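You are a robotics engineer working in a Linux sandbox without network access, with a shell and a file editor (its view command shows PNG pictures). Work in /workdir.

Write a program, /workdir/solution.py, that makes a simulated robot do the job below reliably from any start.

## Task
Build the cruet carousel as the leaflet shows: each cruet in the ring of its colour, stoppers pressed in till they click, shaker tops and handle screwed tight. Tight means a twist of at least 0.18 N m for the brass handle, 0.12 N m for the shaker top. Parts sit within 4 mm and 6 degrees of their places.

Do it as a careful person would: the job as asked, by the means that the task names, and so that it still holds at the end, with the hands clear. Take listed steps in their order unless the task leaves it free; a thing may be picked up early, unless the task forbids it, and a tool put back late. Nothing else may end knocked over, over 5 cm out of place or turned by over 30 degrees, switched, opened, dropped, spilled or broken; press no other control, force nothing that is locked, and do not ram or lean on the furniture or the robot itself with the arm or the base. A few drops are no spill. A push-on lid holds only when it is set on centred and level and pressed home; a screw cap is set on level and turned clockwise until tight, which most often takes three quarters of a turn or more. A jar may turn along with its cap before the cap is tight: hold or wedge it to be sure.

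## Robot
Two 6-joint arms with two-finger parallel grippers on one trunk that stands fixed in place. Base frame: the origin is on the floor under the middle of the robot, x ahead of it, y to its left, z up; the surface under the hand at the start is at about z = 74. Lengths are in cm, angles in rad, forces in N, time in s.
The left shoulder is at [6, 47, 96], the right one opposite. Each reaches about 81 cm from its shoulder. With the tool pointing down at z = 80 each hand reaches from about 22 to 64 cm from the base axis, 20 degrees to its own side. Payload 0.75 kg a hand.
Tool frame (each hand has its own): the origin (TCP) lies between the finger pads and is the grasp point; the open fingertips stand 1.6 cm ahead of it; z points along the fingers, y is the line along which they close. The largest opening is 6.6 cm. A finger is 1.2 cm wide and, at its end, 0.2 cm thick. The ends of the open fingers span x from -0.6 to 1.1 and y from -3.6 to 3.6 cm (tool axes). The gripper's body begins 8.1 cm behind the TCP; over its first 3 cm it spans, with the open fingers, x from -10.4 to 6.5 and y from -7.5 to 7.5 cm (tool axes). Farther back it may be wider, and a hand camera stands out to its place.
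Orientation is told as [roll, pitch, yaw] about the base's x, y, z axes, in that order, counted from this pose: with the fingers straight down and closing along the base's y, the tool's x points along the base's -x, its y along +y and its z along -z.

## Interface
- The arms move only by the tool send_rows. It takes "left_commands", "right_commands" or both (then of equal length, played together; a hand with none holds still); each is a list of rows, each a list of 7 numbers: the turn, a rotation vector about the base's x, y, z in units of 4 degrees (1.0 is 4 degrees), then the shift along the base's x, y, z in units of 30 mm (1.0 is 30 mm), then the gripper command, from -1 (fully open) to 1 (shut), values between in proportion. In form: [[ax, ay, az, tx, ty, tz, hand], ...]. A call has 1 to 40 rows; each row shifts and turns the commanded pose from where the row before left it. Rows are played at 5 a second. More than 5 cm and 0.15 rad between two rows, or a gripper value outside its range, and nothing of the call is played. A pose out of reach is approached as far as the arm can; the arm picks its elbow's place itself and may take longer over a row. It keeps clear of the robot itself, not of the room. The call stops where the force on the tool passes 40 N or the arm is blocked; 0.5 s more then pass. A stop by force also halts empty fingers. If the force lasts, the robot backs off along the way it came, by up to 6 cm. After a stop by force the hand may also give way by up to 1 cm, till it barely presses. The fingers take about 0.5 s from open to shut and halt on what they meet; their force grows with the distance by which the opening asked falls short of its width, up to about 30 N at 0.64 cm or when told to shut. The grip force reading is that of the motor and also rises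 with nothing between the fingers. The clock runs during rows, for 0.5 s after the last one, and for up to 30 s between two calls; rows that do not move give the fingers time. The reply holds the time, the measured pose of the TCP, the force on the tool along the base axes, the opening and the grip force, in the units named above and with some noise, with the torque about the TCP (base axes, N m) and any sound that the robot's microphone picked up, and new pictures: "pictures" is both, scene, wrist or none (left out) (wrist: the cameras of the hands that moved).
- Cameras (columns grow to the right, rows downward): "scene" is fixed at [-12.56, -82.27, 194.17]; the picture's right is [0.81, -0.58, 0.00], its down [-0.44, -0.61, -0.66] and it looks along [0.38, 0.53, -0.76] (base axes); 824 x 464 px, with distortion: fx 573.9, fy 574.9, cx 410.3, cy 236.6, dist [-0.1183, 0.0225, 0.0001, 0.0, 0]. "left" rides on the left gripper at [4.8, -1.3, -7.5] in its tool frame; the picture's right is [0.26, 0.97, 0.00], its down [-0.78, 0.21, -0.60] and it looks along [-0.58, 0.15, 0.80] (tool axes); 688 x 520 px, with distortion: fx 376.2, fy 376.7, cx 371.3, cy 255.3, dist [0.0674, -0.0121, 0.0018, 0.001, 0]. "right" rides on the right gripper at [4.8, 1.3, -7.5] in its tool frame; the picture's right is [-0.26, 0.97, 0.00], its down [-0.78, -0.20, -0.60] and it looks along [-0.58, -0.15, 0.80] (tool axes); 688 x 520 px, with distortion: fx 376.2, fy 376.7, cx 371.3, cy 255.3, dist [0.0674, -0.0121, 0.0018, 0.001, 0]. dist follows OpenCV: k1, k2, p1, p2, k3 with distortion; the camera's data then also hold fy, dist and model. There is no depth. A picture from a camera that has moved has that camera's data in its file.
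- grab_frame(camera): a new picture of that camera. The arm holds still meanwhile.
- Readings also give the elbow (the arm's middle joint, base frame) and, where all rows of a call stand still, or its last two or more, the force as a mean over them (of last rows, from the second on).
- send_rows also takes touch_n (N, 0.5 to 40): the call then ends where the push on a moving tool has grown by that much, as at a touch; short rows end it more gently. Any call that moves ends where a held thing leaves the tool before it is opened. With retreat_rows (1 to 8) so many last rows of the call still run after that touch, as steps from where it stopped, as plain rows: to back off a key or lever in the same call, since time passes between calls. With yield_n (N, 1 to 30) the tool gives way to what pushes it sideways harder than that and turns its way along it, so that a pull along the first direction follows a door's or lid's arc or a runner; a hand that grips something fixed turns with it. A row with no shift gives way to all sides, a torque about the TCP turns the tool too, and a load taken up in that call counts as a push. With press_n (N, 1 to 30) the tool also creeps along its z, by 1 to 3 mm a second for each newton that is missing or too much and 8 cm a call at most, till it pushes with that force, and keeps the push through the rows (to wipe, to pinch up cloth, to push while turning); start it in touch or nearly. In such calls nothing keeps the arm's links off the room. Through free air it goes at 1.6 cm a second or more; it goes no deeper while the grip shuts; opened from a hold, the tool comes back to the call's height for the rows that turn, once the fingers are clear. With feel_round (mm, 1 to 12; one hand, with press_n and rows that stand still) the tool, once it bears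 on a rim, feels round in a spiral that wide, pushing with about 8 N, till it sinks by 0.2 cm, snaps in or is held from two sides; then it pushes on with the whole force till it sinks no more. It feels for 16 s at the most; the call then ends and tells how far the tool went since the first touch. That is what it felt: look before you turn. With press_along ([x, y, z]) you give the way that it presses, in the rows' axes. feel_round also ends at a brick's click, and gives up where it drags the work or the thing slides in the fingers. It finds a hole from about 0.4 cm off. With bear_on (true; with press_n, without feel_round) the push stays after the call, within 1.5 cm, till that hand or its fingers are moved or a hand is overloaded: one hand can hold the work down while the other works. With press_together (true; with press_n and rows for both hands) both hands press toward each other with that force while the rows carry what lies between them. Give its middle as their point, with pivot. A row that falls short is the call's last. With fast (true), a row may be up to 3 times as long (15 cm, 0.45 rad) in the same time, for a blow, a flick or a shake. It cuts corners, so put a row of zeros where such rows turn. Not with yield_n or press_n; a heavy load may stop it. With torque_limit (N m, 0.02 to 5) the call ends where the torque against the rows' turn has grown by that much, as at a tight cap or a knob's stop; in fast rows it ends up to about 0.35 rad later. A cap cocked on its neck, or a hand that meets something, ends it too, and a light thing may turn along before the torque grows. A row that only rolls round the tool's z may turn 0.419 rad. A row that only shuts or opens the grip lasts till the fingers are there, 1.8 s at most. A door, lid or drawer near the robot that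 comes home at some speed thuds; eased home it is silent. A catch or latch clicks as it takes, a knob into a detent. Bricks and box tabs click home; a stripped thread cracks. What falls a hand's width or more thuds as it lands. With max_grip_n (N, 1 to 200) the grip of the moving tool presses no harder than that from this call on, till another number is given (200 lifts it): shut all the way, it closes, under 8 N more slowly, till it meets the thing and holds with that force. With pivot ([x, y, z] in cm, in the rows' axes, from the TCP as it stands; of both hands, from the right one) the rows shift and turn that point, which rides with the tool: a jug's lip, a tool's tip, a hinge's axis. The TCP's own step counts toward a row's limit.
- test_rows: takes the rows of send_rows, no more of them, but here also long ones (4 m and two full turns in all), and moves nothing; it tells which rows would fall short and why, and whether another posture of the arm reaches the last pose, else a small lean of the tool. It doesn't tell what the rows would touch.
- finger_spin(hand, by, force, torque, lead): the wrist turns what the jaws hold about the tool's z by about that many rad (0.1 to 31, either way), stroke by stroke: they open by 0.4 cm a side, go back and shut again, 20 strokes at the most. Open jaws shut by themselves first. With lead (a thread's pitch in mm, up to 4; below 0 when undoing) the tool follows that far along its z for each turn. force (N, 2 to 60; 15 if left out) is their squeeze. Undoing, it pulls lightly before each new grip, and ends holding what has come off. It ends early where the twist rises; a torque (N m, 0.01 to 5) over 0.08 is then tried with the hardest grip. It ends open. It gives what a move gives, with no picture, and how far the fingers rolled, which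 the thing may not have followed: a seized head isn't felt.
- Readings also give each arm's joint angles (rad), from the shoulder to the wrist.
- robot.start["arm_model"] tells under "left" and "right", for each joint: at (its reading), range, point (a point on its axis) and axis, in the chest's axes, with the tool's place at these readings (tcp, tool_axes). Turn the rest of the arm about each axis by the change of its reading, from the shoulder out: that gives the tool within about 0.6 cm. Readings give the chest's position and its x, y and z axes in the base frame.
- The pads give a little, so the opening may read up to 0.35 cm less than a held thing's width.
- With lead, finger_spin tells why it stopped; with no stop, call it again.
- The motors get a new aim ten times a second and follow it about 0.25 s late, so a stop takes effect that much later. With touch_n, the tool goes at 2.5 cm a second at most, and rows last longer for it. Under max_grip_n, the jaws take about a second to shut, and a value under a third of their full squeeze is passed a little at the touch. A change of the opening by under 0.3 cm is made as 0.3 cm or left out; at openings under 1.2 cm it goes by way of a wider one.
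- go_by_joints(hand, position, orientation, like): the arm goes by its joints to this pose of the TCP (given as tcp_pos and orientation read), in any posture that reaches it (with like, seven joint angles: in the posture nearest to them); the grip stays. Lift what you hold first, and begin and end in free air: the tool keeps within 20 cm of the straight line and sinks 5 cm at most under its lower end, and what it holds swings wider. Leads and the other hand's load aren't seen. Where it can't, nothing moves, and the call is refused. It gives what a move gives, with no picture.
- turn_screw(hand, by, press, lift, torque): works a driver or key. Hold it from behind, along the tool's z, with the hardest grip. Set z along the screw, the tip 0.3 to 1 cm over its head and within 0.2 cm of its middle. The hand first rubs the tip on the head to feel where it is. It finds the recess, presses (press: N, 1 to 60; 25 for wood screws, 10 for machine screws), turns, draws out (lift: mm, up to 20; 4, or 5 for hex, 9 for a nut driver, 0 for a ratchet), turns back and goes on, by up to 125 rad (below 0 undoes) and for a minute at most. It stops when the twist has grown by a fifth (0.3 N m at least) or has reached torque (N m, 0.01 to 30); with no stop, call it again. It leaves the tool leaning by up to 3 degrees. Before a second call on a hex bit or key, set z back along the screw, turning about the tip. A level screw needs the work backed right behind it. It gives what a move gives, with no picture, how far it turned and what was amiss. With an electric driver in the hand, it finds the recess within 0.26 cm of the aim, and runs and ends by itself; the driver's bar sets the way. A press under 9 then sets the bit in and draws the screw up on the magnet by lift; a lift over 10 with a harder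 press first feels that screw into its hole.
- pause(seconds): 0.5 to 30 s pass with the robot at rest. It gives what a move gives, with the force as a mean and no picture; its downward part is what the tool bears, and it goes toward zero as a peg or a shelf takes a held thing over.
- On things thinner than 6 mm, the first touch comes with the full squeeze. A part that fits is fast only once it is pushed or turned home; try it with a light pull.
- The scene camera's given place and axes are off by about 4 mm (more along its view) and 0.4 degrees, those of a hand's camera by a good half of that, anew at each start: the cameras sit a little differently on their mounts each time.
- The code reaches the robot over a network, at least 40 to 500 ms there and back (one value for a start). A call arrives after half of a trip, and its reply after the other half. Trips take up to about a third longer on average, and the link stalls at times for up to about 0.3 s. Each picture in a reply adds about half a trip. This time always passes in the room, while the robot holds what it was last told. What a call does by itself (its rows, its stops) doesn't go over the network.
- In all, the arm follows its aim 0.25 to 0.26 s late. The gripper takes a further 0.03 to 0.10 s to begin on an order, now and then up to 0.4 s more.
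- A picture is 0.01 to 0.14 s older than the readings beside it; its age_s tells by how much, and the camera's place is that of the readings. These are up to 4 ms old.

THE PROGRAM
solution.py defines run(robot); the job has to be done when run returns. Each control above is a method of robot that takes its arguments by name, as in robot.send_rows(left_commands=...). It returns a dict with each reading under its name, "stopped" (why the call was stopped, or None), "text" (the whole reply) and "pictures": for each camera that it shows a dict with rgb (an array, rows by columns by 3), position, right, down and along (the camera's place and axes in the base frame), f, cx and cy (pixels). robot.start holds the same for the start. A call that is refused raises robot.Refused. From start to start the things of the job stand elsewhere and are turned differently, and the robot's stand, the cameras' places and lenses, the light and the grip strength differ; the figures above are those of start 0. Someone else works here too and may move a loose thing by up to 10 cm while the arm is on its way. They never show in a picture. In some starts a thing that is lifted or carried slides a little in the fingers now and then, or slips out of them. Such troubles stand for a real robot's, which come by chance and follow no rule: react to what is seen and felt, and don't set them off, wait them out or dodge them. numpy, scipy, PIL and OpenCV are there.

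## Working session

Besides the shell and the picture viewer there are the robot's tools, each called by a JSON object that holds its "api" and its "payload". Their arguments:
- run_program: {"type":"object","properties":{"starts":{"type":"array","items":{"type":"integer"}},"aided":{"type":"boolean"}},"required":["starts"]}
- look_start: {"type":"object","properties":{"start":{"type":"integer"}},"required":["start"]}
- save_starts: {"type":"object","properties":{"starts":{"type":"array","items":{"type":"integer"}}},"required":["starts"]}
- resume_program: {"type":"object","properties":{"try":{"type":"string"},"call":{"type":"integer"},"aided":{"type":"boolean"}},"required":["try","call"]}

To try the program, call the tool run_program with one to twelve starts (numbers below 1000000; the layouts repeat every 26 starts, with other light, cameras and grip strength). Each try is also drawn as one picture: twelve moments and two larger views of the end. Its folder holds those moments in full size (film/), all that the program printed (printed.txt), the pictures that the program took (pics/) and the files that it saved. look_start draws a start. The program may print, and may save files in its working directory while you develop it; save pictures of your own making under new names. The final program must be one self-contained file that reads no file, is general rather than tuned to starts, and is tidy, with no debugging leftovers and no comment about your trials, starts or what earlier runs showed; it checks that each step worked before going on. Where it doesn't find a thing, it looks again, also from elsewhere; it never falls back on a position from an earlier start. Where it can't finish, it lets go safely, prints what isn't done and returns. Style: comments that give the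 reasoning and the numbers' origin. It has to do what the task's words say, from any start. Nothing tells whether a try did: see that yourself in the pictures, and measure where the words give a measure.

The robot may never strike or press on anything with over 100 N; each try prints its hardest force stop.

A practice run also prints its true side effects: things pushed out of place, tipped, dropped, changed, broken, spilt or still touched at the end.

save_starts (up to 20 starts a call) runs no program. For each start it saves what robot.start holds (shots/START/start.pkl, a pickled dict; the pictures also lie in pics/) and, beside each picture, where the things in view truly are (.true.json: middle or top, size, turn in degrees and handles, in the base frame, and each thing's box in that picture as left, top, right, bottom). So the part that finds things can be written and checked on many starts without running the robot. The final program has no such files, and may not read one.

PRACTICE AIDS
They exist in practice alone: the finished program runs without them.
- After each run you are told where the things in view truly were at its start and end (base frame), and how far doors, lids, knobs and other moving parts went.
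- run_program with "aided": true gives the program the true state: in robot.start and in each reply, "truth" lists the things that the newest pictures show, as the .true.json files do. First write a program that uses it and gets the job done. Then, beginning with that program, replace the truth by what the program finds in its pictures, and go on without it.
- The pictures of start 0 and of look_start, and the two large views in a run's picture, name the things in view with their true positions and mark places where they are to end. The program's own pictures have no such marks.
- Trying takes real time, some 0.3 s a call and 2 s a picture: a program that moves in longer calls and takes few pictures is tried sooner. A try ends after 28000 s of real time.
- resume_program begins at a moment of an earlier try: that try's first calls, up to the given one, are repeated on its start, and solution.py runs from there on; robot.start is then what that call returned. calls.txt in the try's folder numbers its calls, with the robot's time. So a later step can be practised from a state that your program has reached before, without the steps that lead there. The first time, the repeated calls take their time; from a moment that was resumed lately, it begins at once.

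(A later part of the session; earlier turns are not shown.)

```bash
cd /workdir; cat dev/v.py; cat dev/wrap.py; grep -n "def outline" -A40 src/d_shape.py | tail -60
```

```text
from tools import *
def allp(f):
    out=[]
    with open(f,'rb') as h:
        while True:
            try: out.append(pickle.load(h))
            except EOFError: return out
class Run:
    def __init__(self,name):
        self.dir=glob.glob(f'/workdir/runs/{name}')[0]; self.s=int(self.dir.split('start')[1])
        self.meta={d['n']:d for d in allp(self.dir+'/views.pkl')}; self.fits=allp(self.dir+'/fits.pkl') if os.path.exists(self.dir+'/fits.pkl') else []
        self.st=start_of(self.s%26); self.C={h:Chain(self.st,h) for h in('left','right')}
        if self.fits: self.use(self.fits[0])
    def calls(self): return {c[0]:c for c in allp(self.dir+'/calls.pkl')}
    def use(self,F):
        for h,c in self.C.items(): c.errors,c.white=F['arms'][h]
    def view(self,n):
        d=self.meta[n]; R=d['read'][1]; f=sorted(glob.glob(self.dir+'/pics/*.png'),key=lambda x:int(os.path.basename(x).split('_')[0]))[-len(self.meta):][list(self.meta).index(n)]
        assert d['side'] in f; rgb=cv2.imread(f)[:,:,::-1]
        pic=dict(rgb=rgb,position=d['read'][0],right=R[:,0],down=R[:,1],along=R[:,2],f=d['focal'][0],fy=d['focal'][1],cx=d['centre'][0],cy=d['centre'][1],dist=d['dist'])
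        v=View(pic,self.C[d['side']],d['q'],Pose(*d['tool']),d['opening']); v.h=d['side']; v.n=n; return v
    def snap(self,n):
        F=[f for f in self.fits if max(v[0] for v in f['views'])<=n][-1]; self.use(F)
        V=[self.view(v[0]) for v in F['views']]
        for v,m in zip(V,F['views']): v.other_hands=[(Pose(*p),hand_hulls(V[0].opening)) for p in m[2]]
        T=[Thing(k,Pose(p,R)) for k,p,R,_ in F['things']]
        return V,T,[t for t,x in zip(T,F['things']) if x[3]]
    def job(self,step):
        import lib
        f=glob.glob(f'{self.dir}/st/s_{step}_*.pkl')[0]
        class U(pickle.Unpickler):
            def persistent_load(s,i): return getattr(lib,i[1]) if i[0]=='class' else None if i[0]=='robot' else KINDS[i[1]]
        return U(open(f,'rb')).load()[2]
if __name__=='__main__':
    ims=[]; half=float(sys.argv[1])
    for a in sys.argv[2:]:
        name,ns=a.split(':'); R=Run(name.replace('.','_start'))
        for n in map(int,ns.split(',')):
            V,T,L=R.snap(n)
            for v in V[:2]:
                for things in ((),T):
                    im=zoom(v,L[0].middle(),half,320,things) if half else (overlay(v,T) if things else None)
                    if im is not None: cv2.putText(im,f'{name}:{v.n}{v.h[0]}',(3,12),0,.45,(0,255,255),1); ims.append(im)
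    cv2.imwrite('/workdir/v/a.png',mont(ims,4 if half else 2))


# ---------------------------------------------------------------- development wrapper
import pickle as _pk, time as _tm, os as _os, glob as _gl, sys as _sy, traceback as _tb, resource as _rs
np.set_printoptions(precision=2, suppress=True, linewidth=220)
class _Late(BaseException): pass
class _D: troubles = 0; until = 1e18; n = 0; link = None; depth = 0; pending = None; f = None; job = None; last = ''
def _log(*a):
    if _D.f is None: _D.f = open('log.txt', 'w')
    print('%4d %6.1f %s' % (_D.n, _D.link.reply['t'] if _D.link else 0, ' ' * _D.depth) + ' '.join(str(x) for x in a), file=_D.f, flush=True)
def _sh(x):
    if isinstance(x, Arm): return x.side[0].upper()
    if isinstance(x, Thing): return '%s%s' % (x.kind, x.pose.p) + ('' if x.pose.tilt() < .03 else '/%.0fdeg' % math.degrees(x.pose.tilt()))
    if isinstance(x, Pose): return '%s/%.2f' % (x.p, math.acos(np.clip(-x.R[2, 2], -1, 1)))
    if isinstance(x, Seat): return 'seat%s' % x.place()
    if isinstance(x, Plan): return 'plan(%.2f %s %s)' % (x.merit, x.arm and x.arm.side[0], x.grip and '%.2f' % math.acos(np.clip(-x.grip.R[2, 2], -1, 1)))
    if isinstance(x, Stroke): return 'stroke(%.2f %s %s %.2f %s)' % (x.merit, x.arm and x.arm.side[0], x.thing and x.thing.kind, x.angle, x.start and _sh(x.start))
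    if isinstance(x, (float, np.floating)): return '%.2f' % x
    if isinstance(x, np.ndarray): return str(x) if x.ndim == 1 else '.'
    if isinstance(x, (list, tuple)): return '[%s]' % ' '.join(map(_sh, x)) if len(x) < 4 else '[%d]' % len(x)
    if isinstance(x, (View, Chart)): return 'v'
    return str(x)
def _trace(cls, names, after=None):
    for name in names.split():
        if not hasattr(cls, name): continue
        def make(fn, name):
            def wrapped(self, *a, **k):
                _log('>' + name, *map(_sh, ((self,) if isinstance(self, Arm) else ()) + a)); _D.depth += 1; c = _tm.process_time()
                try: r = fn(self, *a, **k)
                finally: _D.depth -= 1
                c = _tm.process_time() - c
                if r is not None or c > 5: _log('<' + name, _sh(r), 'cpu %.0f' % c if c > 2 else '')
                return r
            return wrapped
        setattr(cls, name, make(getattr(cls, name), name))
def _after(cls, names, fn):
    for name in names.split():
        def make(old, name):
            def wrapped(self, *a, **k):
                r = old(self, *a, **k); s = fn(self, r, *a, **k)
                if s: _log('.' + name, s)
                return r
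            return wrapped
        if hasattr(cls, name): setattr(cls, name, make(getattr(cls, name), name))
def _miss(arm, goal):
    pt = arm.hold.p if arm.held else np.zeros(3)
    return '%s miss %s F %s' % (_sh(arm), np.round(10 * (arm.pose().apply(pt) - goal.apply(pt)), 1), np.array(arm.reading('wrist_force')))
_after(Arm, 'approach push', lambda s, r, g, *a, **k: _miss(s, g) + ' z %.2f' % g.p[2])
_after(Arm, 'bear', lambda s, r, p, f, **k: _miss(s, p[-1]) + ' n %d f %.0f w %.2f tw %.3f' % (len(p), np.linalg.norm(f), s.opening, np.dot(s.reading('ft_torque'), s.read_pose().R[:, 2]) / s.read_pose().R[2, 2]))
_after(Arm, 'shut', lambda s, r, *a: 'w %.2f grip %.1f' % (s.opening, s.reading('finger_force')))
_after(Hands, 'look', lambda s, r, arm, *a: '%s hold %s tilt %.1f w %.2f' % (r, arm.hold.p, math.degrees(arm.held_pose().tilt()), arm.opening))
_after(Carousel, 'measure', lambda s, r, v, t, seat: '%s %s off %s tilt %.1f' % (t.kind, r, np.round(10 * (t.pose.p - seat.place()), 1), math.degrees(t.pose.tilt())))
_after(Scout, 'take_stock', lambda s, r: ' '.join(_sh(t) for t in s.bench.things))
_after(Bench, 'watch', lambda s, r, *a: s.observer and _sh(s.observer) + _sh(s.observer.pose()) or 'none')
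_after(Carousel, 'read_rings', lambda s, r, *a: str(s.rings))
_trace(Scout, 'take_stock spot miss')
_after(Wrench, 'turn undo', lambda s, r, *a: 'turned %.2f surplus %.2f loose %s%s' % (s.seat.turned, s.surplus, s.seat.loose, ' JAMMED' * int(s.jammed)))
_trace(Bench, 'park'); _trace(Arm, 'bend_over')
_after(Arm, 'bend_over', lambda s, r, g: _miss(s, g) + ' q %s' % s.joints())
_trace(Hands, 'pick let_go insert mount put_down put_back set_up')
_trace(Turner, 'hover_over drag spin_stroke spin screw_stroke screw press settle present hold_shaker withdraw free_collar carry')
_trace(Job, 'review overview free_hand')
_close0 = Hands.close_on
def _close(self, arm, *a):
    try: return _close0(self, arm, *a)
    finally:
        if arm.bend < 0: arm.look(); _log('HOLD', _miss(arm, a[1]), 'q', arm.joints())
Hands.close_on = _close
_look0, _fit0, _call0 = Arm.look, fit, Link.call
def _look(self):
    v = _look0(self); v.n, v.side = _D.n, self.side
    with open('views.pkl', 'ab') as f:
        _pk.dump(dict(n=v.n, side=v.side, q=v.q, tool=(v.read_tool.p, v.read_tool.R), opening=v.opening, read=(v.read.p, v.read.R), focal=v.focal, centre=v.centre, dist=v.dist), f)
    return v
Arm.look = _look
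def fit(loose, views, others=(), *a, **k):
    before = [g[0].pose.p.copy() for g, _ in loose]
    r = _fit0(loose, views, others, *a, **k)
    if len(views) <= 4:
        _log('  fit', ' '.join('%s %.2f' % (t.kind[:4], x) for t, x in r.items()), *[np.round(10 * (g[0].pose.p - b), 1) for (g, _), b in zip(loose, before)])
        _D.pending = dict(views=[(v.n, v.side, [(p.p, p.R) for p, _ in v.other_hands]) for v in views], arms={x.side: (x.chain.errors.copy(), x.chain.white) for x in _D.job.bench.arms},
                          things=[(t.kind, t.pose.p.copy(), t.pose.R.copy(), t in r) for t in dict.fromkeys([*r, *others])])
    return r
def _call(self, name, **k):
    _D.link = self
    if _D.pending:
        with open('fits.pkl', 'ab') as f: _pk.dump(_D.pending, f)
        _D.pending = None
    if _tm.time() > _D.until: _D.until += 1e9; raise _Late()
    _D.n += 1
    r = _call0(self, name, **k)
    odd = [l for l in r['text'].splitlines() if l.startswith('heard')] + ([r['stopped']] if r['stopped'] else [])
    if odd: _log('!!', *odd)
    with open('calls.pkl', 'ab') as f: _pk.dump((_D.n, name, k, {a: b for a, b in r.items() if a != 'pictures'}), f)
    return r
Link.call = _call
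def print(*a, _p=print, **k):
    if 'file' not in k: _log('PRINT', *a); a = ('[%d]' % _D.n,) + a
    _p(*a, **k)
class _P(_pk.Pickler):
    def persistent_id(self, o):
        if isinstance(o, type) and globals().get(o.__name__) is o: return ('class', o.__name__)
        if o is _D.link.robot: return ('robot', 0)
        for k, v in KINDS.items():
            if o is v: return ('kind', k)
class _U(_pk.Unpickler):
    def persistent_load(self, i):
        return globals()[i[1]] if i[0] == 'class' else _D.robot if i[0] == 'robot' else KINDS[i[1]]
_run0 = run; _advance0 = Job.advance
def run(robot):
    _D.robot = robot
    first = 0
    if robot.start['t'] > 0:
        key = np.r_[robot.start['left_tcp_pos'], robot.start['right_tcp_pos'], robot.start['t'] / 10]
        def far(f): return np.linalg.norm(np.array(_os.path.basename(f)[:-4].split('_')[3:], float) - key)
        f = min(sorted(_gl.glob('/workdir/runs/*/st/s_*.pkl'), reverse=True), key=far)
        first, _D.n, job = _U(open(f, 'rb')).load(); job.bench.link.reply.update(robot.start)
        print('resumed', f[14:34], 'gap %.2f' % far(f))
    else:
        job = Job(robot)
    _D.job, _D.link = job, job.bench.link
    _os.makedirs('st', exist_ok=True)
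    cfg = eval(open('/workdir/dev/cfg').read()); start = int(_os.getcwd().split('start')[-1])
    _D.until = _tm.time() + 60 * cfg.get('minutes', 70); _D.k = first; mode = cfg.get(start, '')
    global ORDER
    if cfg.get('short'): ORDER = (('cage',), ('platter',), ('salt', 'pepper'), ('top',))
    if mode == 'over': Wrench.PROOF = 2.5
    advance = Job.advance
    def stepped(self):
        R = _D.link.reply; R.pop('pictures', None)
        key = np.r_[R['left_tcp_pos'], R['right_tcp_pos'], R['t'] / 10]
        with open('st/s_%d_%d_%s.pkl' % (_D.k, _D.n, '_'.join('%.2f' % x for x in key)), 'wb') as f: _P(f).dump((_D.k, _D.n, job))
        what = self.steps_left()[0][0] if self.checked else 'check'
        _log('== STEP', _D.k, what, 'cpu %.0f' % _tm.process_time(), 'MB', _rs.getrusage(0).ru_maxrss // 1024, 'min %.1f' % ((_tm.time() - t0) / 60)); _D.k += 1
        if what == cfg.get('stop') or _D.troubles > cfg.get('troubles', 7): raise _Late()
        try:
            if not (mode and _experiment(self, mode, what)): advance(self)
        except Trouble: _D.troubles += 1; raise
        except Exception:
            _D.troubles += 3
            _log(_tb.format_exc()); raise Trouble('CRASH ' + _tb.format_exc()[-300:])
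    Job.advance = stepped; t0 = _tm.time(); Job.__new__ = lambda *a: job; Job.__init__ = lambda *a: None
    try:
        _run0(robot)
        if mode.startswith('lean'):
            for word in mode.split()[1:]:
                kind, off, ang = word.split(':'); C = job.carousel; cruet = [t for t in C.seats if t.kind == kind][0]
                _log('== LEAN', word)
                try:
                    st = job.spin_stroke(0.0, [cruet]); arm = st.arm
                    g = st.start.shifted(job.hover_over(arm, cruet, st.poses(), st.opening)); job.close_on(arm, kind, g, 30)
                    g = arm.pose(); d = cruet.pose.p - C.foot.pose.p; side = heading(math.atan2(d[1], d[0]) + float(ang)) * float(off)
                    arm.lower(g.shifted(UP * 1.1), pace=0.3); arm.lower(g.shifted(UP * 1.1 + side), pace=0.3); arm.lower(g.shifted(UP * 0.8 + side), pace=0.2)
                    job.let_go(arm)
                except Trouble as e: print('lean', e)
                job.checked = False; _run0(robot)
    except _Late: print('wrapper stop')
    _log('== END cpu %.0f' % _tm.process_time(), 'MB', _rs.getrusage(0).ru_maxrss // 1024, 'min %.1f' % ((_tm.time() - t0) / 60))
def _lay(job, thing, flip):
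    for yaws in (np.arange(12) * math.pi / 6,):
        spots = job.free_spots(thing, job.bench.arms)
        if flip: frames = [f for s in spots for f in frames_at(s + UP * thing.height, -UP)]
        else: frames = [f for s in spots[:2] for y in yaws for p in [resting(thing.kind, rests(thing.kind)[1], s, y)] for f in frames_at(p.p, p.R[:, 2])]
        plan = job.bench.plan(thing, frames, 3.0); _log('lay', _sh(plan))
        if plan.sound():
            job.pick(thing, plan); job.put_down(plan.arm, plan.put, (plan.put @ plan.grip).R); return True
def _truth():
    for arm in _D.job.bench.arms:
        arm.look()
        for t in _D.link.reply.get('truth') or []: _D.T = {**getattr(_D, 'T', {}), t['name']: t}
    T = _D.T; c, f, h = T['brass collar'], T['carousel foot'], T.get('brass handle')
    _log('TRUTH rel', (c['yaw'] - f['yaw']) % 45, 'collar', c['yaw'], c['tilt'], c['foot_top_z'], 'foot', f['yaw'], 'handle', h and (h['centre'][2], h['yaw']))
    return (c['yaw'] - f['yaw']) % 45
def _collar(arm):
    for k in range(2):
        for t in _D.link.reply.get('truth') or []:
            if t['name'] == 'brass collar': return 'tilt %d z %s yaw %d' % (t['tilt'], t['foot_top_z'], t['yaw']), t['tilt']
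        (arm if k == 0 else _D.job.bench.other(arm)).look()
    return 'unseen', 9
VARIANTS = ['star4', 'turn', 'd15', 'turnstar', 'star7', 'tofro', 'none']
def _centre(arm, v):
    base, c = arm.pose(), _D.job.carousel.foot.pose.p
    def arc(a, b): return [swung(base, c, x) for x in np.linspace(a, b, round(abs(a - b) / 0.12) + 1)]
    s = -1.0 if arm.turns_through(arc(0, -0.7)) else 1.0
    if v == 'd15': arm.bear([base], -UP * 15)
    if v == 'turn': arm.bear(arc(0, 0.7 * s), -UP * 10)
    if v == 'tofro': arm.bear(arc(0, 0.5 * s) + arc(0.5 * s, 0), -UP * 10)
    if v.startswith('star'):
        for k in range(4): arm.bear([base], -UP * 10 + float(v[4:]) * heading((0, 3.14, 1.57, -1.57)[k]))
        arm.bear([base], -UP * 10)
    if v == 'turnstar':
        for k in range(4): arm.bear(arc(0.36 * s * (k % 2), 0.36 * s * (1 - k % 2)), -UP * 10 + 2.5 * heading((0, 3.14, 1.57, -1.57)[k]))
        arm.bear([base], -UP * 10)
_insert0 = Hands.insert
def _insert(self, arm, seat, R):
    _insert0(self, arm, seat, R)
    if arm.held.kind == 'collar' and getattr(_D, 'first', None):
        _log('FIRST', _D.first, _collar(arm)[0]); _centre(arm, _D.first)
Hands.insert = _insert
def _experiment(job, mode, what):
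    if mode.startswith('seat'): _D.first = mode.split()[1]
    if mode.startswith('seat') and what == 'mount a handle':
        C = job.carousel; collar = [t for t in C.seats if t.kind == 'collar'][0]; rng = np.random.default_rng(_D.n); k = int(rng.integers(7))
        _log('RESULT first', _D.first, _collar(job.bench.left)[0])
        for rounds in range(12):
            try:
                st = job.spin_stroke(-0.8, [collar]); arm = st.arm
                g = st.start.shifted(job.hover_over(arm, collar, st.poses(), st.opening) + UP * 0.1)
                job.close_on(arm, 'collar', g, 30)
                def regrip():
                    arm.relax(); arm.set_opening(arm.opening + 1.0); _D.link.send({arm: arm.still(1)})
                    r = _collar(arm)
                    if np.linalg.norm(arm.pose().R - g.R) > 0.15: arm.lower(g.shifted(UP * 0.3), pace=0.5)
                    for _ in range(3):
                        if abs(arm.pose().p[2] - g.p[2] - 0.03) > 0.1: arm.lower(g, pace=0.3)
                    return r
                def shut():
                    arm.shut(30)
                    if arm.width > 3.0: raise Trouble('hub')
                for trial in range(8):
                    if _collar(arm)[1] > 1:
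                        h = arm.pose(); arm.bear([h.shifted(UP * 0.3)], 2.0 * h.R[:, 1]); arm.bear([h], 2.0 * h.R[:, 1]); regrip(); shut()
                    h, side = arm.pose(), heading(rng.uniform(0, 6.3))
                    arm.bear([h.shifted(UP * 0.3)], 1.5 * side); arm.bear([h], 1.0 * side)
                    v = VARIANTS[k % 7]; k += 1; before = _collar(arm)[0]
                    _centre(arm, v); held = _collar(arm)[0]
                    _log('RESULT', v, '| before', before, '| held', held, '| after', regrip()[0], '| dz %.2f' % (h.p[2] - g.p[2])); shut()
                job.let_go(arm)
            except Trouble as e:
                print('seat', e)
                for arm in job.upper_first(): job.free_hand(arm)
        raise _Late()
    if mode.startswith('jam') and what == 'fasten the handle':
        C = job.carousel; handle = [t for t in C.seats if t.kind == 'handle'][0]; collar = [t for t in C.seats if t.kind == 'collar'][0]; seat = C.seats[handle]
        for cycle in range(9):
            try:
                _log('== CYCLE', cycle)
                if not seat.loose:
                    job.wrench_stroke(handle, Wrench(THREADS['handle'], seat).undo, 74); seat.loose, seat.jams = True, 0
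                    while seat.turned > 35.0: job.wrench_stroke(handle, Wrench(THREADS['handle'], seat).undo, 30)
                for k in range(2):
                    d = (_truth() - (6.5, 22.0)[(cycle + int(mode[3:])) % 2] + 2.5) % 45 - 2.5
                    if abs(d) <= 2.5: break
                    st = job.spin_stroke(-math.radians(d + 2), [collar]); st.start = st.start.shifted(UP * 0.1); job.carry(st, 0.0)
                _truth(); job.screw(handle); _truth()
            except Trouble as e:
                print('jam', e)
                for arm in job.upper_first(): job.free_hand(arm)
                job.review()
        raise _Late()
    if mode.startswith('tangle'):
        b = job.bench; obs, wk = (b.left, b.right) if mode == 'tangle' else (b.right, b.left); s = obs.sign
        qo, qw = np.array([1.4, .54, 1.04, -.31, 1.43, 1.03]), np.array([1.09, .97, .62, 0, 1.58, 2.77])
        O, W = obs.chain.frames(qo)[0], wk.chain.frames(qw)[0]; _log(_sh(O), _sh(W))
        b.park(wk); b.park(obs); b.travel(obs, O); b.observer = obs
        W0 = swung(W, np.array([37.15, -0.71 * s, 0]), 2.2 * s); W0.p[2] = W.p[2] = 85.3
        wk.move(W0.shifted(UP * 5), W0); wk.bear([swung(W0, np.array([37.15, -0.71 * s, 0]), -a * s) for a in np.arange(32) * .071], 0 * UP)
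        _log('AT', _sh(wk.pose()), _sh(obs.pose()))
        for k in range(4):
            try:
                if k:
                    job.checked = False; _advance0(job); _log('AT', _sh(wk.pose()), _sh(obs.pose()))
                b.make_way(wk, Pose([37, 0, 100], attitude(0)))
                print('FREE', k); break
            except Trouble as e: print('tangle', k, e, _D.link.reply['text'][-200:])
        raise _Late()
    if mode == 'presslid' and what == 'mount a stopper' and not hasattr(job, 'did'):
        job.did = 1; lid = [t for t in job.carousel.seats if t.kind == 'lid'][0]
        try: job.press(lid); print('LID CLICKED')
        except Trouble as e: print('LID:', e)
        return True
    if mode.startswith('topple') and what == 'place the foot':
        for word in mode.split()[1:]:
            kind = word.rstrip('!'); _log('== TOPPLE', word)
            for stage in range(7):
                try:
                    for arm in job.bench.arms:
                        if stage: job.free_hand(arm)
                    job.scout.find(job.missing([kind]))
                    thing = min(job.unmounted(kind), key=lambda t: t.pose.R[2, 2])
                    if stage == 0:
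                        if thing.upright(): _lay(job, thing, False)
                        if word[-1] == '!': _lay(job, thing, True)
                        job.scout.miss(thing)
                    elif thing.upright(): print('UP', word, stage); break
                    else: job.set_up(thing)
                except (Trouble, ValueError) as e: print('topple', word, stage, repr(e))
        raise _Late()
187:    def outline(self, view, others=(), pixels=5.0):
188-        """Its visible edges in a view, about that many pixels apart: points and picture normals."""
189-        eye = self.pose.local(view.pose.p)
190-        if not view.may_show(self.middle(), self.size):
191-            return np.zeros((0, 3)), np.zeros((0, 2))
192-        spacing = pixels * max(np.linalg.norm(eye), 6.0) / view.focal[0]
193-        parts = [shape.edges(eye - offset, spacing) for shape, offset in self.pieces]
194-        points = self.pose.apply(np.concatenate([p + offset for (p, _), (_, offset) in zip(parts, self.pieces)]))
195-        tangents = np.concatenate([t for _, t in parts]) @ self.pose.R.T
196-        keep = self.visible(points, view, others)
197-        points, tangents = points[keep], tangents[keep]
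198-        along = unit(view.project(points + 0.01 * tangents) - view.project(points))
199-        return points, along[:, ::-1] * [1.0, -1.0]
200-
201-
202-def edge_strength(view, pixels, normals, reach):
203-    """Colour contrast across each edge, at offsets of half a pixel out to reach on both sides."""
204-    steps = np.arange(-2 * reach - 2, 2 * reach + 3) * 0.5
205-    line = pixels[:, None] + steps[None, :, None] * normals[:, None]
206-    aside = normals[:, None, ::-1] * [1.5, -1.5]
207-    colours = view.sample(np.stack([line - aside, line, line + aside])).mean(axis=0)
208-    # Dividing by the brightness's root keeps edges in the shade comparable with those in the light.
209-    change = colours[:, 4:] - colours[:, :-4]
210-    return np.linalg.norm(change, axis=2) / np.sqrt(colours[:, 2:-2].mean(axis=2) + 15.0), steps[2:-2]
211-
212-
213-def nearest_edges(view, pixels, normals, reach):
214-    """For each predicted edge the offset (px) of the best edge near it, and how clear that is (0..1)."""
215-    strength, steps = edge_strength(view, pixels, normals, int(math.ceil(reach)) + 1)
216-    mid = strength[:, 1:-1]
217-    peak = (mid >= strength[:, :-2]) & (mid > strength[:, 2:])
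218-    clear = mid ** 2 / (mid ** 2 + 0.9 ** 2)  # the grain alone gives about 0.3
219-    merit = np.where(peak, clear * np.sqrt(np.sqrt(mid)) * np.exp(-(steps[1:-1] / reach) ** 2), 0.0)
220-    k, rows = merit.argmax(axis=1), np.arange(len(pixels))
221-    left, top, right = (strength[rows, k + i] for i in range(3))
222-    offset = steps[k + 1] + 0.25 * (left - right) / np.minimum(left - 2 * top + right, -1e-6)
223-    found = merit[rows, k] > 0
224-    return np.where(found, offset, 0.0), np.where(found, clear[rows, k], 0.0)
225-
226-
227-def edge_equations(thing, view, others, reach):
```

```bash
cd /workdir; sed -n 227,330p src/d_shape.py; cd dev; W=170 ./lg 037.27 195 290 | grep -E "fit |STEP|PRINT|measure|spin" | head -70
```

```text
def edge_equations(thing, view, others, reach):
    """Edge misses of a thing in a view: (change with its twist, misses in px, weights, points)."""
    points, normals = thing.outline(view, others)
    if len(points) < 4:
        return np.zeros((0, 6)), np.zeros(0), np.zeros(0), np.zeros((0, 3))
    # Nearer than 20 cm, the sections' own error of some 0.3 mm outgrows a pixel.
    reach *= np.clip(20.0 / np.linalg.norm(thing.middle() - view.pose.p), 1.0, 2.0)
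    offset, clear = nearest_edges(view, view.project(points), normals, reach)
    across = np.einsum("ni,nij->nj", normals, view.by_point(points))
    weight = clear / (1 + (offset / (0.35 * reach + 0.3)) ** 2) ** 2
    return np.c_[across, np.cross(points - thing.pose.p, across)], offset, weight, points


def fit(loose, views, others=(), reaches=(8, 5, 3, 2, 2), close=False):
    """Moves things until their edges lie on those of the pictures; returns for each the share that do.

    loose lists (things, spread): these things may be off together, about the first one's origin, by
    six sizes (cm, rad) along the base axes, or by twists given as rows. Each view may be off by the
    half millimetre that the calibration leaves. In close work, though, places count as the working
    hand sees them: its view, the first, stays, and the others are shifted to agree with it.
    """
    bases = [np.diag(spread) if np.ndim(spread) == 1 else np.array(spread) for _, spread in loose]
    bases = [basis[np.abs(basis).sum(axis=1) > 0] for basis in bases]
    ends = np.cumsum([0] + [len(basis) for basis in bases])
    twists = {thing: np.zeros((ends[-1], 6)) for group, _ in loose for thing in group}
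    for (group, _), basis, first in zip(loose, bases, ends):
        for thing in group:
            swing = np.cross(basis[:, 3:], thing.pose.p - group[0].pose.p)
            twists[thing][first:first + len(basis)] = np.c_[basis[:, :3] + swing, basis[:, 3:]]
    total, others = np.zeros(ends[-1]), list(dict.fromkeys([*twists, *others]))
    gives = [0.0] + [0.1] * (len(views) - 1) if close else [0.05] * len(views)
    drifts = np.zeros((len(views), 3))
    for reach in reaches:
        H, g, solutions = np.eye(len(total)), -total, []
        tally = {thing: np.array([0.0, 5.0]) for thing in twists}
        for view, give, drift in zip(views, gives, drifts):
            N = np.zeros((len(total) + 4,) * 2)
            for thing, twist in twists.items():
                J, offset, weight, _ = edge_equations(thing, view, others, reach)
                A = np.c_[J[:, :3] * give, J @ twist.T, offset]
                N += A.T @ (A * weight[:, None])
                tally[thing] += weight.sum(), len(weight)
            N[:3, -1] -= drift
            solutions.append(np.linalg.solve(N[:3, :3] + np.eye(3), N[:3, 3:]))
            N = N[3:, 3:] - N[3:, :3] @ solutions[-1]
            H, g = H + N[:-1, :-1], g + N[:-1, -1]
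        step = np.linalg.solve(H, g)
        total = total + step
        for thing, twist in twists.items():
            thing.pose = thing.pose.moved(step @ twist)
        for view, give, drift, solved in zip(views, gives, drifts, solutions) if close else ():
            drift += solved @ np.r_[-step, 1.0]
            view.shift(give * solved @ np.r_[step, -1.0])
    # A ball mirrors its surroundings, so its faint edge says little about whether it is there.
    return {thing: thing.glint(views, others) if thing.kind == "ball" else good / count
            for thing, (good, count) in tally.items()}


def showing_through(thing, host, views, others):
    """The share that shows of those of the host's edges which the thing would hide if it were there."""
    good, count = 0.0, 5.0
    for view in views:
        points, normals = host.outline(view, [other for other in others if other is not thing], 3.0)
        behind = thing.blocks(points, view.pose.p)
        if behind.sum() > 3:
            offset, clear = nearest_edges(view, view.project(points[behind]), normals[behind], 2)
            good, count = good + (clear / (1 + offset ** 2) ** 2).sum(), count + behind.sum()
    return good / count


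def shift_grid(first, second, reach, step):
    """Twists that shift along two directions by up to reach."""
    ticks = np.arange(-round(reach / step), round(reach / step) + 1) * step
    return np.array([np.r_[a * first + b * second, 0, 0, 0] for a in ticks for b in ticks if math.hypot(a, b) <= reach])


def best_twist(things, twists, views, others):
    """Of many small motions about the first thing's origin the one that matches best, and how well (0..1)."""
    origin, others = things[0].pose.p, list(dict.fromkeys([*things, *others]))
    turns = Rotation.from_rotvec(twists[:, 3:]).as_matrix()
    score, count = np.zeros(len(twists)), 1
    for view in views:
        points, normals = map(np.concatenate, zip(*[thing.outline(view, others, 8.0) for thing in things]))
        if len(points):
            pixels = view.project((points - origin) @ turns.transpose(0, 2, 1) + origin + twists[:, None, :3])
            across, along = (np.sum((view.tones(pixels + d) - view.tones(pixels - d)) ** 2, axis=-1)
                             for d in (1.3 * normals, normals[:, ::-1] * [1.3, -1.3]))
            score, count = score + (across / (across + 3 * along + 0.3)).sum(axis=1), count + len(points)
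    # Chance moves the score by a quarter of the count's root; a motion has to gain more than that.
    size = np.linalg.norm(twists, axis=1)
    best = np.argmax(score - 0.6 * math.sqrt(count) * np.sqrt(size / size.max()))
    return twists[best], score[best] / (count + 10)


def scan(things, twists, views, others=()):
    """Moves things by the best of these twists.

    This finds the right edges where fit, which goes to the nearest ones, would settle on wrong ones.
    """
    twist, origin = best_twist(things, twists, views, others)[0], things[0].pose.p
    for thing in things:
        thing.pose = Pose(origin + twist[:3], turn(twist[3:])) @ thing.pose.shifted(-origin)
 198 361.2 fit foot 0.60 cage 0.63 ball 0.00 ball 0.00 ball 0.69 ball 0.51 ball 0.97 [-0.4 0.1 0.2]
 198 361.2 fit ball 1.01 [-0.2 -0.4 0. ]
 198 361.2 .measure ball True off [-0.2 -0.4 0. ] tilt 0.0
 198 361.2 == STEP 9 mount a ball cpu 74 MB 277 min 12.4
 198 361.2 >spin 2.86 0.50
 198 361.2 >spin_stroke 2.86 [cage[32.79 -0.44 75.55]]
 198 361.2 <spin_stroke stroke(2.86 l cage 2.86 [32.55 -0.19 78.3 ]/0.00) 
 203 375.1 fit foot 0.62 cage 0.72 ball 1.04 ball 1.10 ball 0.93 ball 0.78 ball 1.00 [ 0.2 -0.4 0.4]
 214 398.6 fit foot 0.54 cage 0.66 ball 0.98 ball 1.06 ball 0.92 ball 1.04 ball -0.07 [0.3 0.3 0.5]
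 214 398.6 >spin_stroke -0.62 [cage[32.76 -0.37 75.6 ]]
 214 398.6 <spin_stroke stroke(0.62 l cage -0.62 [33.11 -0.37 78.35]/0.00) 
 219 414.8 fit foot 0.41 cage 0.52 ball 0.86 ball 1.03 ball 0.89 ball 0.98 ball -0.04 [0.2 0.1 0.5]
 229 431.6 fit foot 0.45 cage 0.58 ball 0.96 ball 1.06 ball 0.87 ball 0.97 ball 0.02 [-0.2 -0.2 0.5]
 231 437.6 fit ball 0.88 [ 0. -0.6 0. ]
 241 456.1 fit foot 0.51 cage 0.59 ball 1.00 ball 1.08 ball 0.89 ball 1.09 ball 0.20 [-0.3 -0.2 0.1]
 241 456.1 fit ball 1.19 foot 0.51 cage 0.64 ball 1.01 ball 1.08 ball 0.91 ball 1.09 ball 0.19 [ 0. -0.3 -0. ] [-0.1 0. 0. ]
 251 470.3 fit foot 0.55 cage 0.51 ball 0.92 ball 0.99 ball 0.86 ball 1.08 ball 0.16 [-0. -0.1 -0.1]
 251 470.3 fit ball 0.78 foot 0.57 cage 0.51 ball 0.92 ball 0.97 ball 0.89 ball 1.07 ball 0.18 [ 0. -0.2 -0.3] [ 0. -0. 0.]
 256 475.9 fit foot 0.52 cage 0.53 ball 1.05 ball 1.04 ball 1.03 ball 1.14 ball 0.09 [ 0.3 -0.1 0. ]
 256 475.9 fit ball 0.27 foot 0.53 cage 0.54 ball 1.04 ball 1.03 ball 1.03 ball 1.15 ball 0.11 [-0.5 -0. -0. ] [ 0. -0. 0.]
 256 475.9 fit ball 0.29 foot 0.53 cage 0.53 ball 1.04 ball 1.03 ball 1.03 ball 1.15 ball 0.09 [-0.4 -0. -0.1] [-0. -0. -0.]
 261 481.6 fit foot 0.60 cage 0.64 ball 0.94 ball 1.05 ball 0.94 ball 1.13 ball 0.10 [-0.2 0.2 0.4]
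 261 481.6 fit ball 0.41 foot 0.60 cage 0.65 ball 0.95 ball 1.06 ball 0.93 ball 1.13 ball 0.09 [ 0. -0.3 -0. ] [ 0. -0. 0.]
 269 489.4 fit foot 0.57 cage 0.60 ball 0.94 ball 1.00 ball 0.98 ball 1.09 ball 0.11 ball 1.09 [0. 0.3 0.5]
 269 489.4 fit ball 1.07 [ 0.4 -0.4 0. ]
 269 489.4 .measure ball True off [ 0.4 -0.4 0. ] tilt 0.0
 269 489.4 == STEP 10 check cpu 80 MB 277 min 16.5
 280 506.3 fit foot 0.63 cage 0.64 ball 0.97 ball 1.03 ball 1.00 ball 1.06 ball -0.04 ball 1.08 [-0.1 -0.2 0.8]
 280 506.3 fit ball 1.00 [ 0.3 -0.3 0. ]
 280 506.3 .measure ball True off [ 0.3 -0.3 0. ] tilt 0.0
 280 506.3 fit ball 1.04 [-0.1 0.7 0. ]
 280 506.3 .measure ball True off [-0.1 0.7 0. ] tilt 0.0
 280 506.3 fit ball 1.00 [ 0.2 -0.2 0. ]
 280 506.3 .measure ball True off [ 0.2 -0.2 0. ] tilt 0.0
 280 506.3 fit ball 1.09 [-0.2 0.2 0. ]
 280 506.3 .measure ball True off [-0.2 0.2 0. ] tilt 0.0
 280 506.3 fit ball -0.01 [-0.5 -0.7 0. ]
 280 506.3 .measure ball False off [-0.5 -0.7 0. ] tilt 0.0
 280 506.3 fit ball 1.06 [ 0.1 -0.2 0. ]
 280 506.3 .measure ball True off [ 0.1 -0.2 0. ] tilt 0.0
 280 506.3 fit ball -0.01 [-0.4 -0.7 0. ]
 280 506.3 .measure ball False off [-0.4 -0.7 0. ] tilt 0.0
 280 506.3 == STEP 11 mount a ball cpu 82 MB 277 min 17.0
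```

```bash
cd /workdir; sed -n 122,187p src/d_shape.py; cat src/i_work.py | sed -n 1,200p | grep -n "def views" -A22
```

```text
        return np.linalg.norm(np.asarray(point)[..., :2] - self.middle()[:2], axis=-1)

    def posts(self):
        """Upright cylinders (x, y, radius, top) that together hold it."""
        if self.upright():
            return np.array([[*p[:2], r, p[2]] for shape, offset in self.pieces if shape.solid
                             for r, z in shape.steps for p in [self.pose.apply(offset + UP * z)]])
        tilt = self.pose.tilt()
        over = self.radius * math.sin(tilt) + 0.15 * self.height * abs(math.cos(tilt))
        return np.array([[*p[:2], self.radius, p[2] + over]
                         for p in self.pose.apply(np.outer(np.linspace(0.15, 0.85, 4) * self.height, UP))])

    def blocks(self, points, eye):
        points, eye = self.pose.local(points), self.pose.local(eye)
        near = np.linalg.norm(np.cross(unit(eye - points), UP * self.height / 2 - points), axis=1) < self.size
        hit = np.zeros(len(points), bool)
        if near.any():
            for shape, offset in self.pieces:
                if shape.solid:
                    hit[near] |= shape.blocks(points[near] - offset, eye - offset)
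        return hit

    def visible(self, points, view, others):
        keep = view.in_sight(points)
        for thing in [self] + [t for t in others if t is not self]:
            if keep.any() and (thing is self or thing.may_hide(self, view.pose.p)):
                keep[keep] = ~thing.blocks(points[keep], view.pose.p)
        return keep

    def may_hide(self, other, eye):
        a, b = self.middle() - eye, other.middle() - eye
        near, far = np.linalg.norm(a), np.linalg.norm(b)
        return (near - self.size < far + other.size
                and np.linalg.norm(a / near - b / far) < 1.3 * (self.size / near + other.size / far))

    def colours(self, views, others=(), piece=0):
        """Colours from all over one piece's visible surface, as shares of the cameras' white."""
        shape, offset = self.pieces[piece]
        points, normals = shape.surface()
        points, normals = self.pose.apply(points + offset), normals @ self.pose.R.T
        colours = [np.zeros((0, 3))]
        for view in views:
            facing = points[np.sum(unit(view.pose.p - points) * normals, axis=1) > 0.4]
            facing = facing[self.visible(facing, view, others)]
            if len(facing):
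                colours.append(view.sample(view.project(facing)) / view.chain.white)
        return np.concatenate(colours)

    def glint(self, views, others=()):
        """How much a ball's mirror image of the lamp stands out from all round it (up to about 1).

        From any side that image lies at the ball's focus, half its radius above its middle. A sharp
        one stands out by three quarters of white.
        """
        focus, rises = self.pose.p + UP * 1.5, []
        ring = np.array([0.5 * heading(a)[:2] for a in np.arange(12) * math.pi / 6])
        offsets = shift_grid(X_AXIS, Y_AXIS, 0.33, 0.08)[:, None, :2] + np.r_[np.zeros((1, 2)), ring]
        for view in views:
            if view.may_show(focus, 0.0) and self.visible(self.pose.p[None] + UP * 2.0, view, others)[0]:
                pixels = view.project(focus) + offsets * view.focal / view.pose.local(focus)[2]
                pale = (view.sample(pixels) / view.chain.white).min(axis=-1)
                rises.append((pale[:, 0] - pale[:, 1:].max(axis=1)).max())
        # In some views a hand shades the lamp.
        return float(np.percentile(rises, 70)) / 0.75 if rises else 0.0

    def outline(self, view, others=(), pixels=5.0):
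152:    def views(self, arm):
153-        """New pictures of this hand's camera and, if it is watching, the other's."""
154-        views = [arm.look()]
155-        if self.observer is self.other(arm):
156-            views.append(self.observer.look())
157-            views[1].other_hands.append((views[0].tool, hand_hulls(arm.opening)))
158-        if self.holder:
159-            views[0].other_hands.append((self.holder.pose(), hand_hulls(self.holder.opening)))
160-        if arm.held:
161-            arm.held.pose = views[0].tool @ arm.hold
162-        return views
163-
164-    def view_of(self, point, distance, swing=0.0):
165-        """A picture of a place from the nearer hand, as steeply from above as it reaches; [] if none does."""
166-        for arm in sorted(self.arms, key=lambda a: a.distance(point)):
167-            arm.ask_opening(FULL_OPENING)
168-            for lean in (-0.25, 0.0, 0.2, 0.4, 0.6, 0.8):
169-                pose = self.clear_above(arm, arm.facing(point, distance, arm.bearing(point) + swing, lean), 2.5)
170-                if arm.reach_left(pose) > 1.0 and arm.joints_for(pose) is not None:
171-                    self.make_way(arm, pose)
172-                    self.travel(arm, pose)
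173-                    self.observer = None
174-                    return [arm.look()]
```

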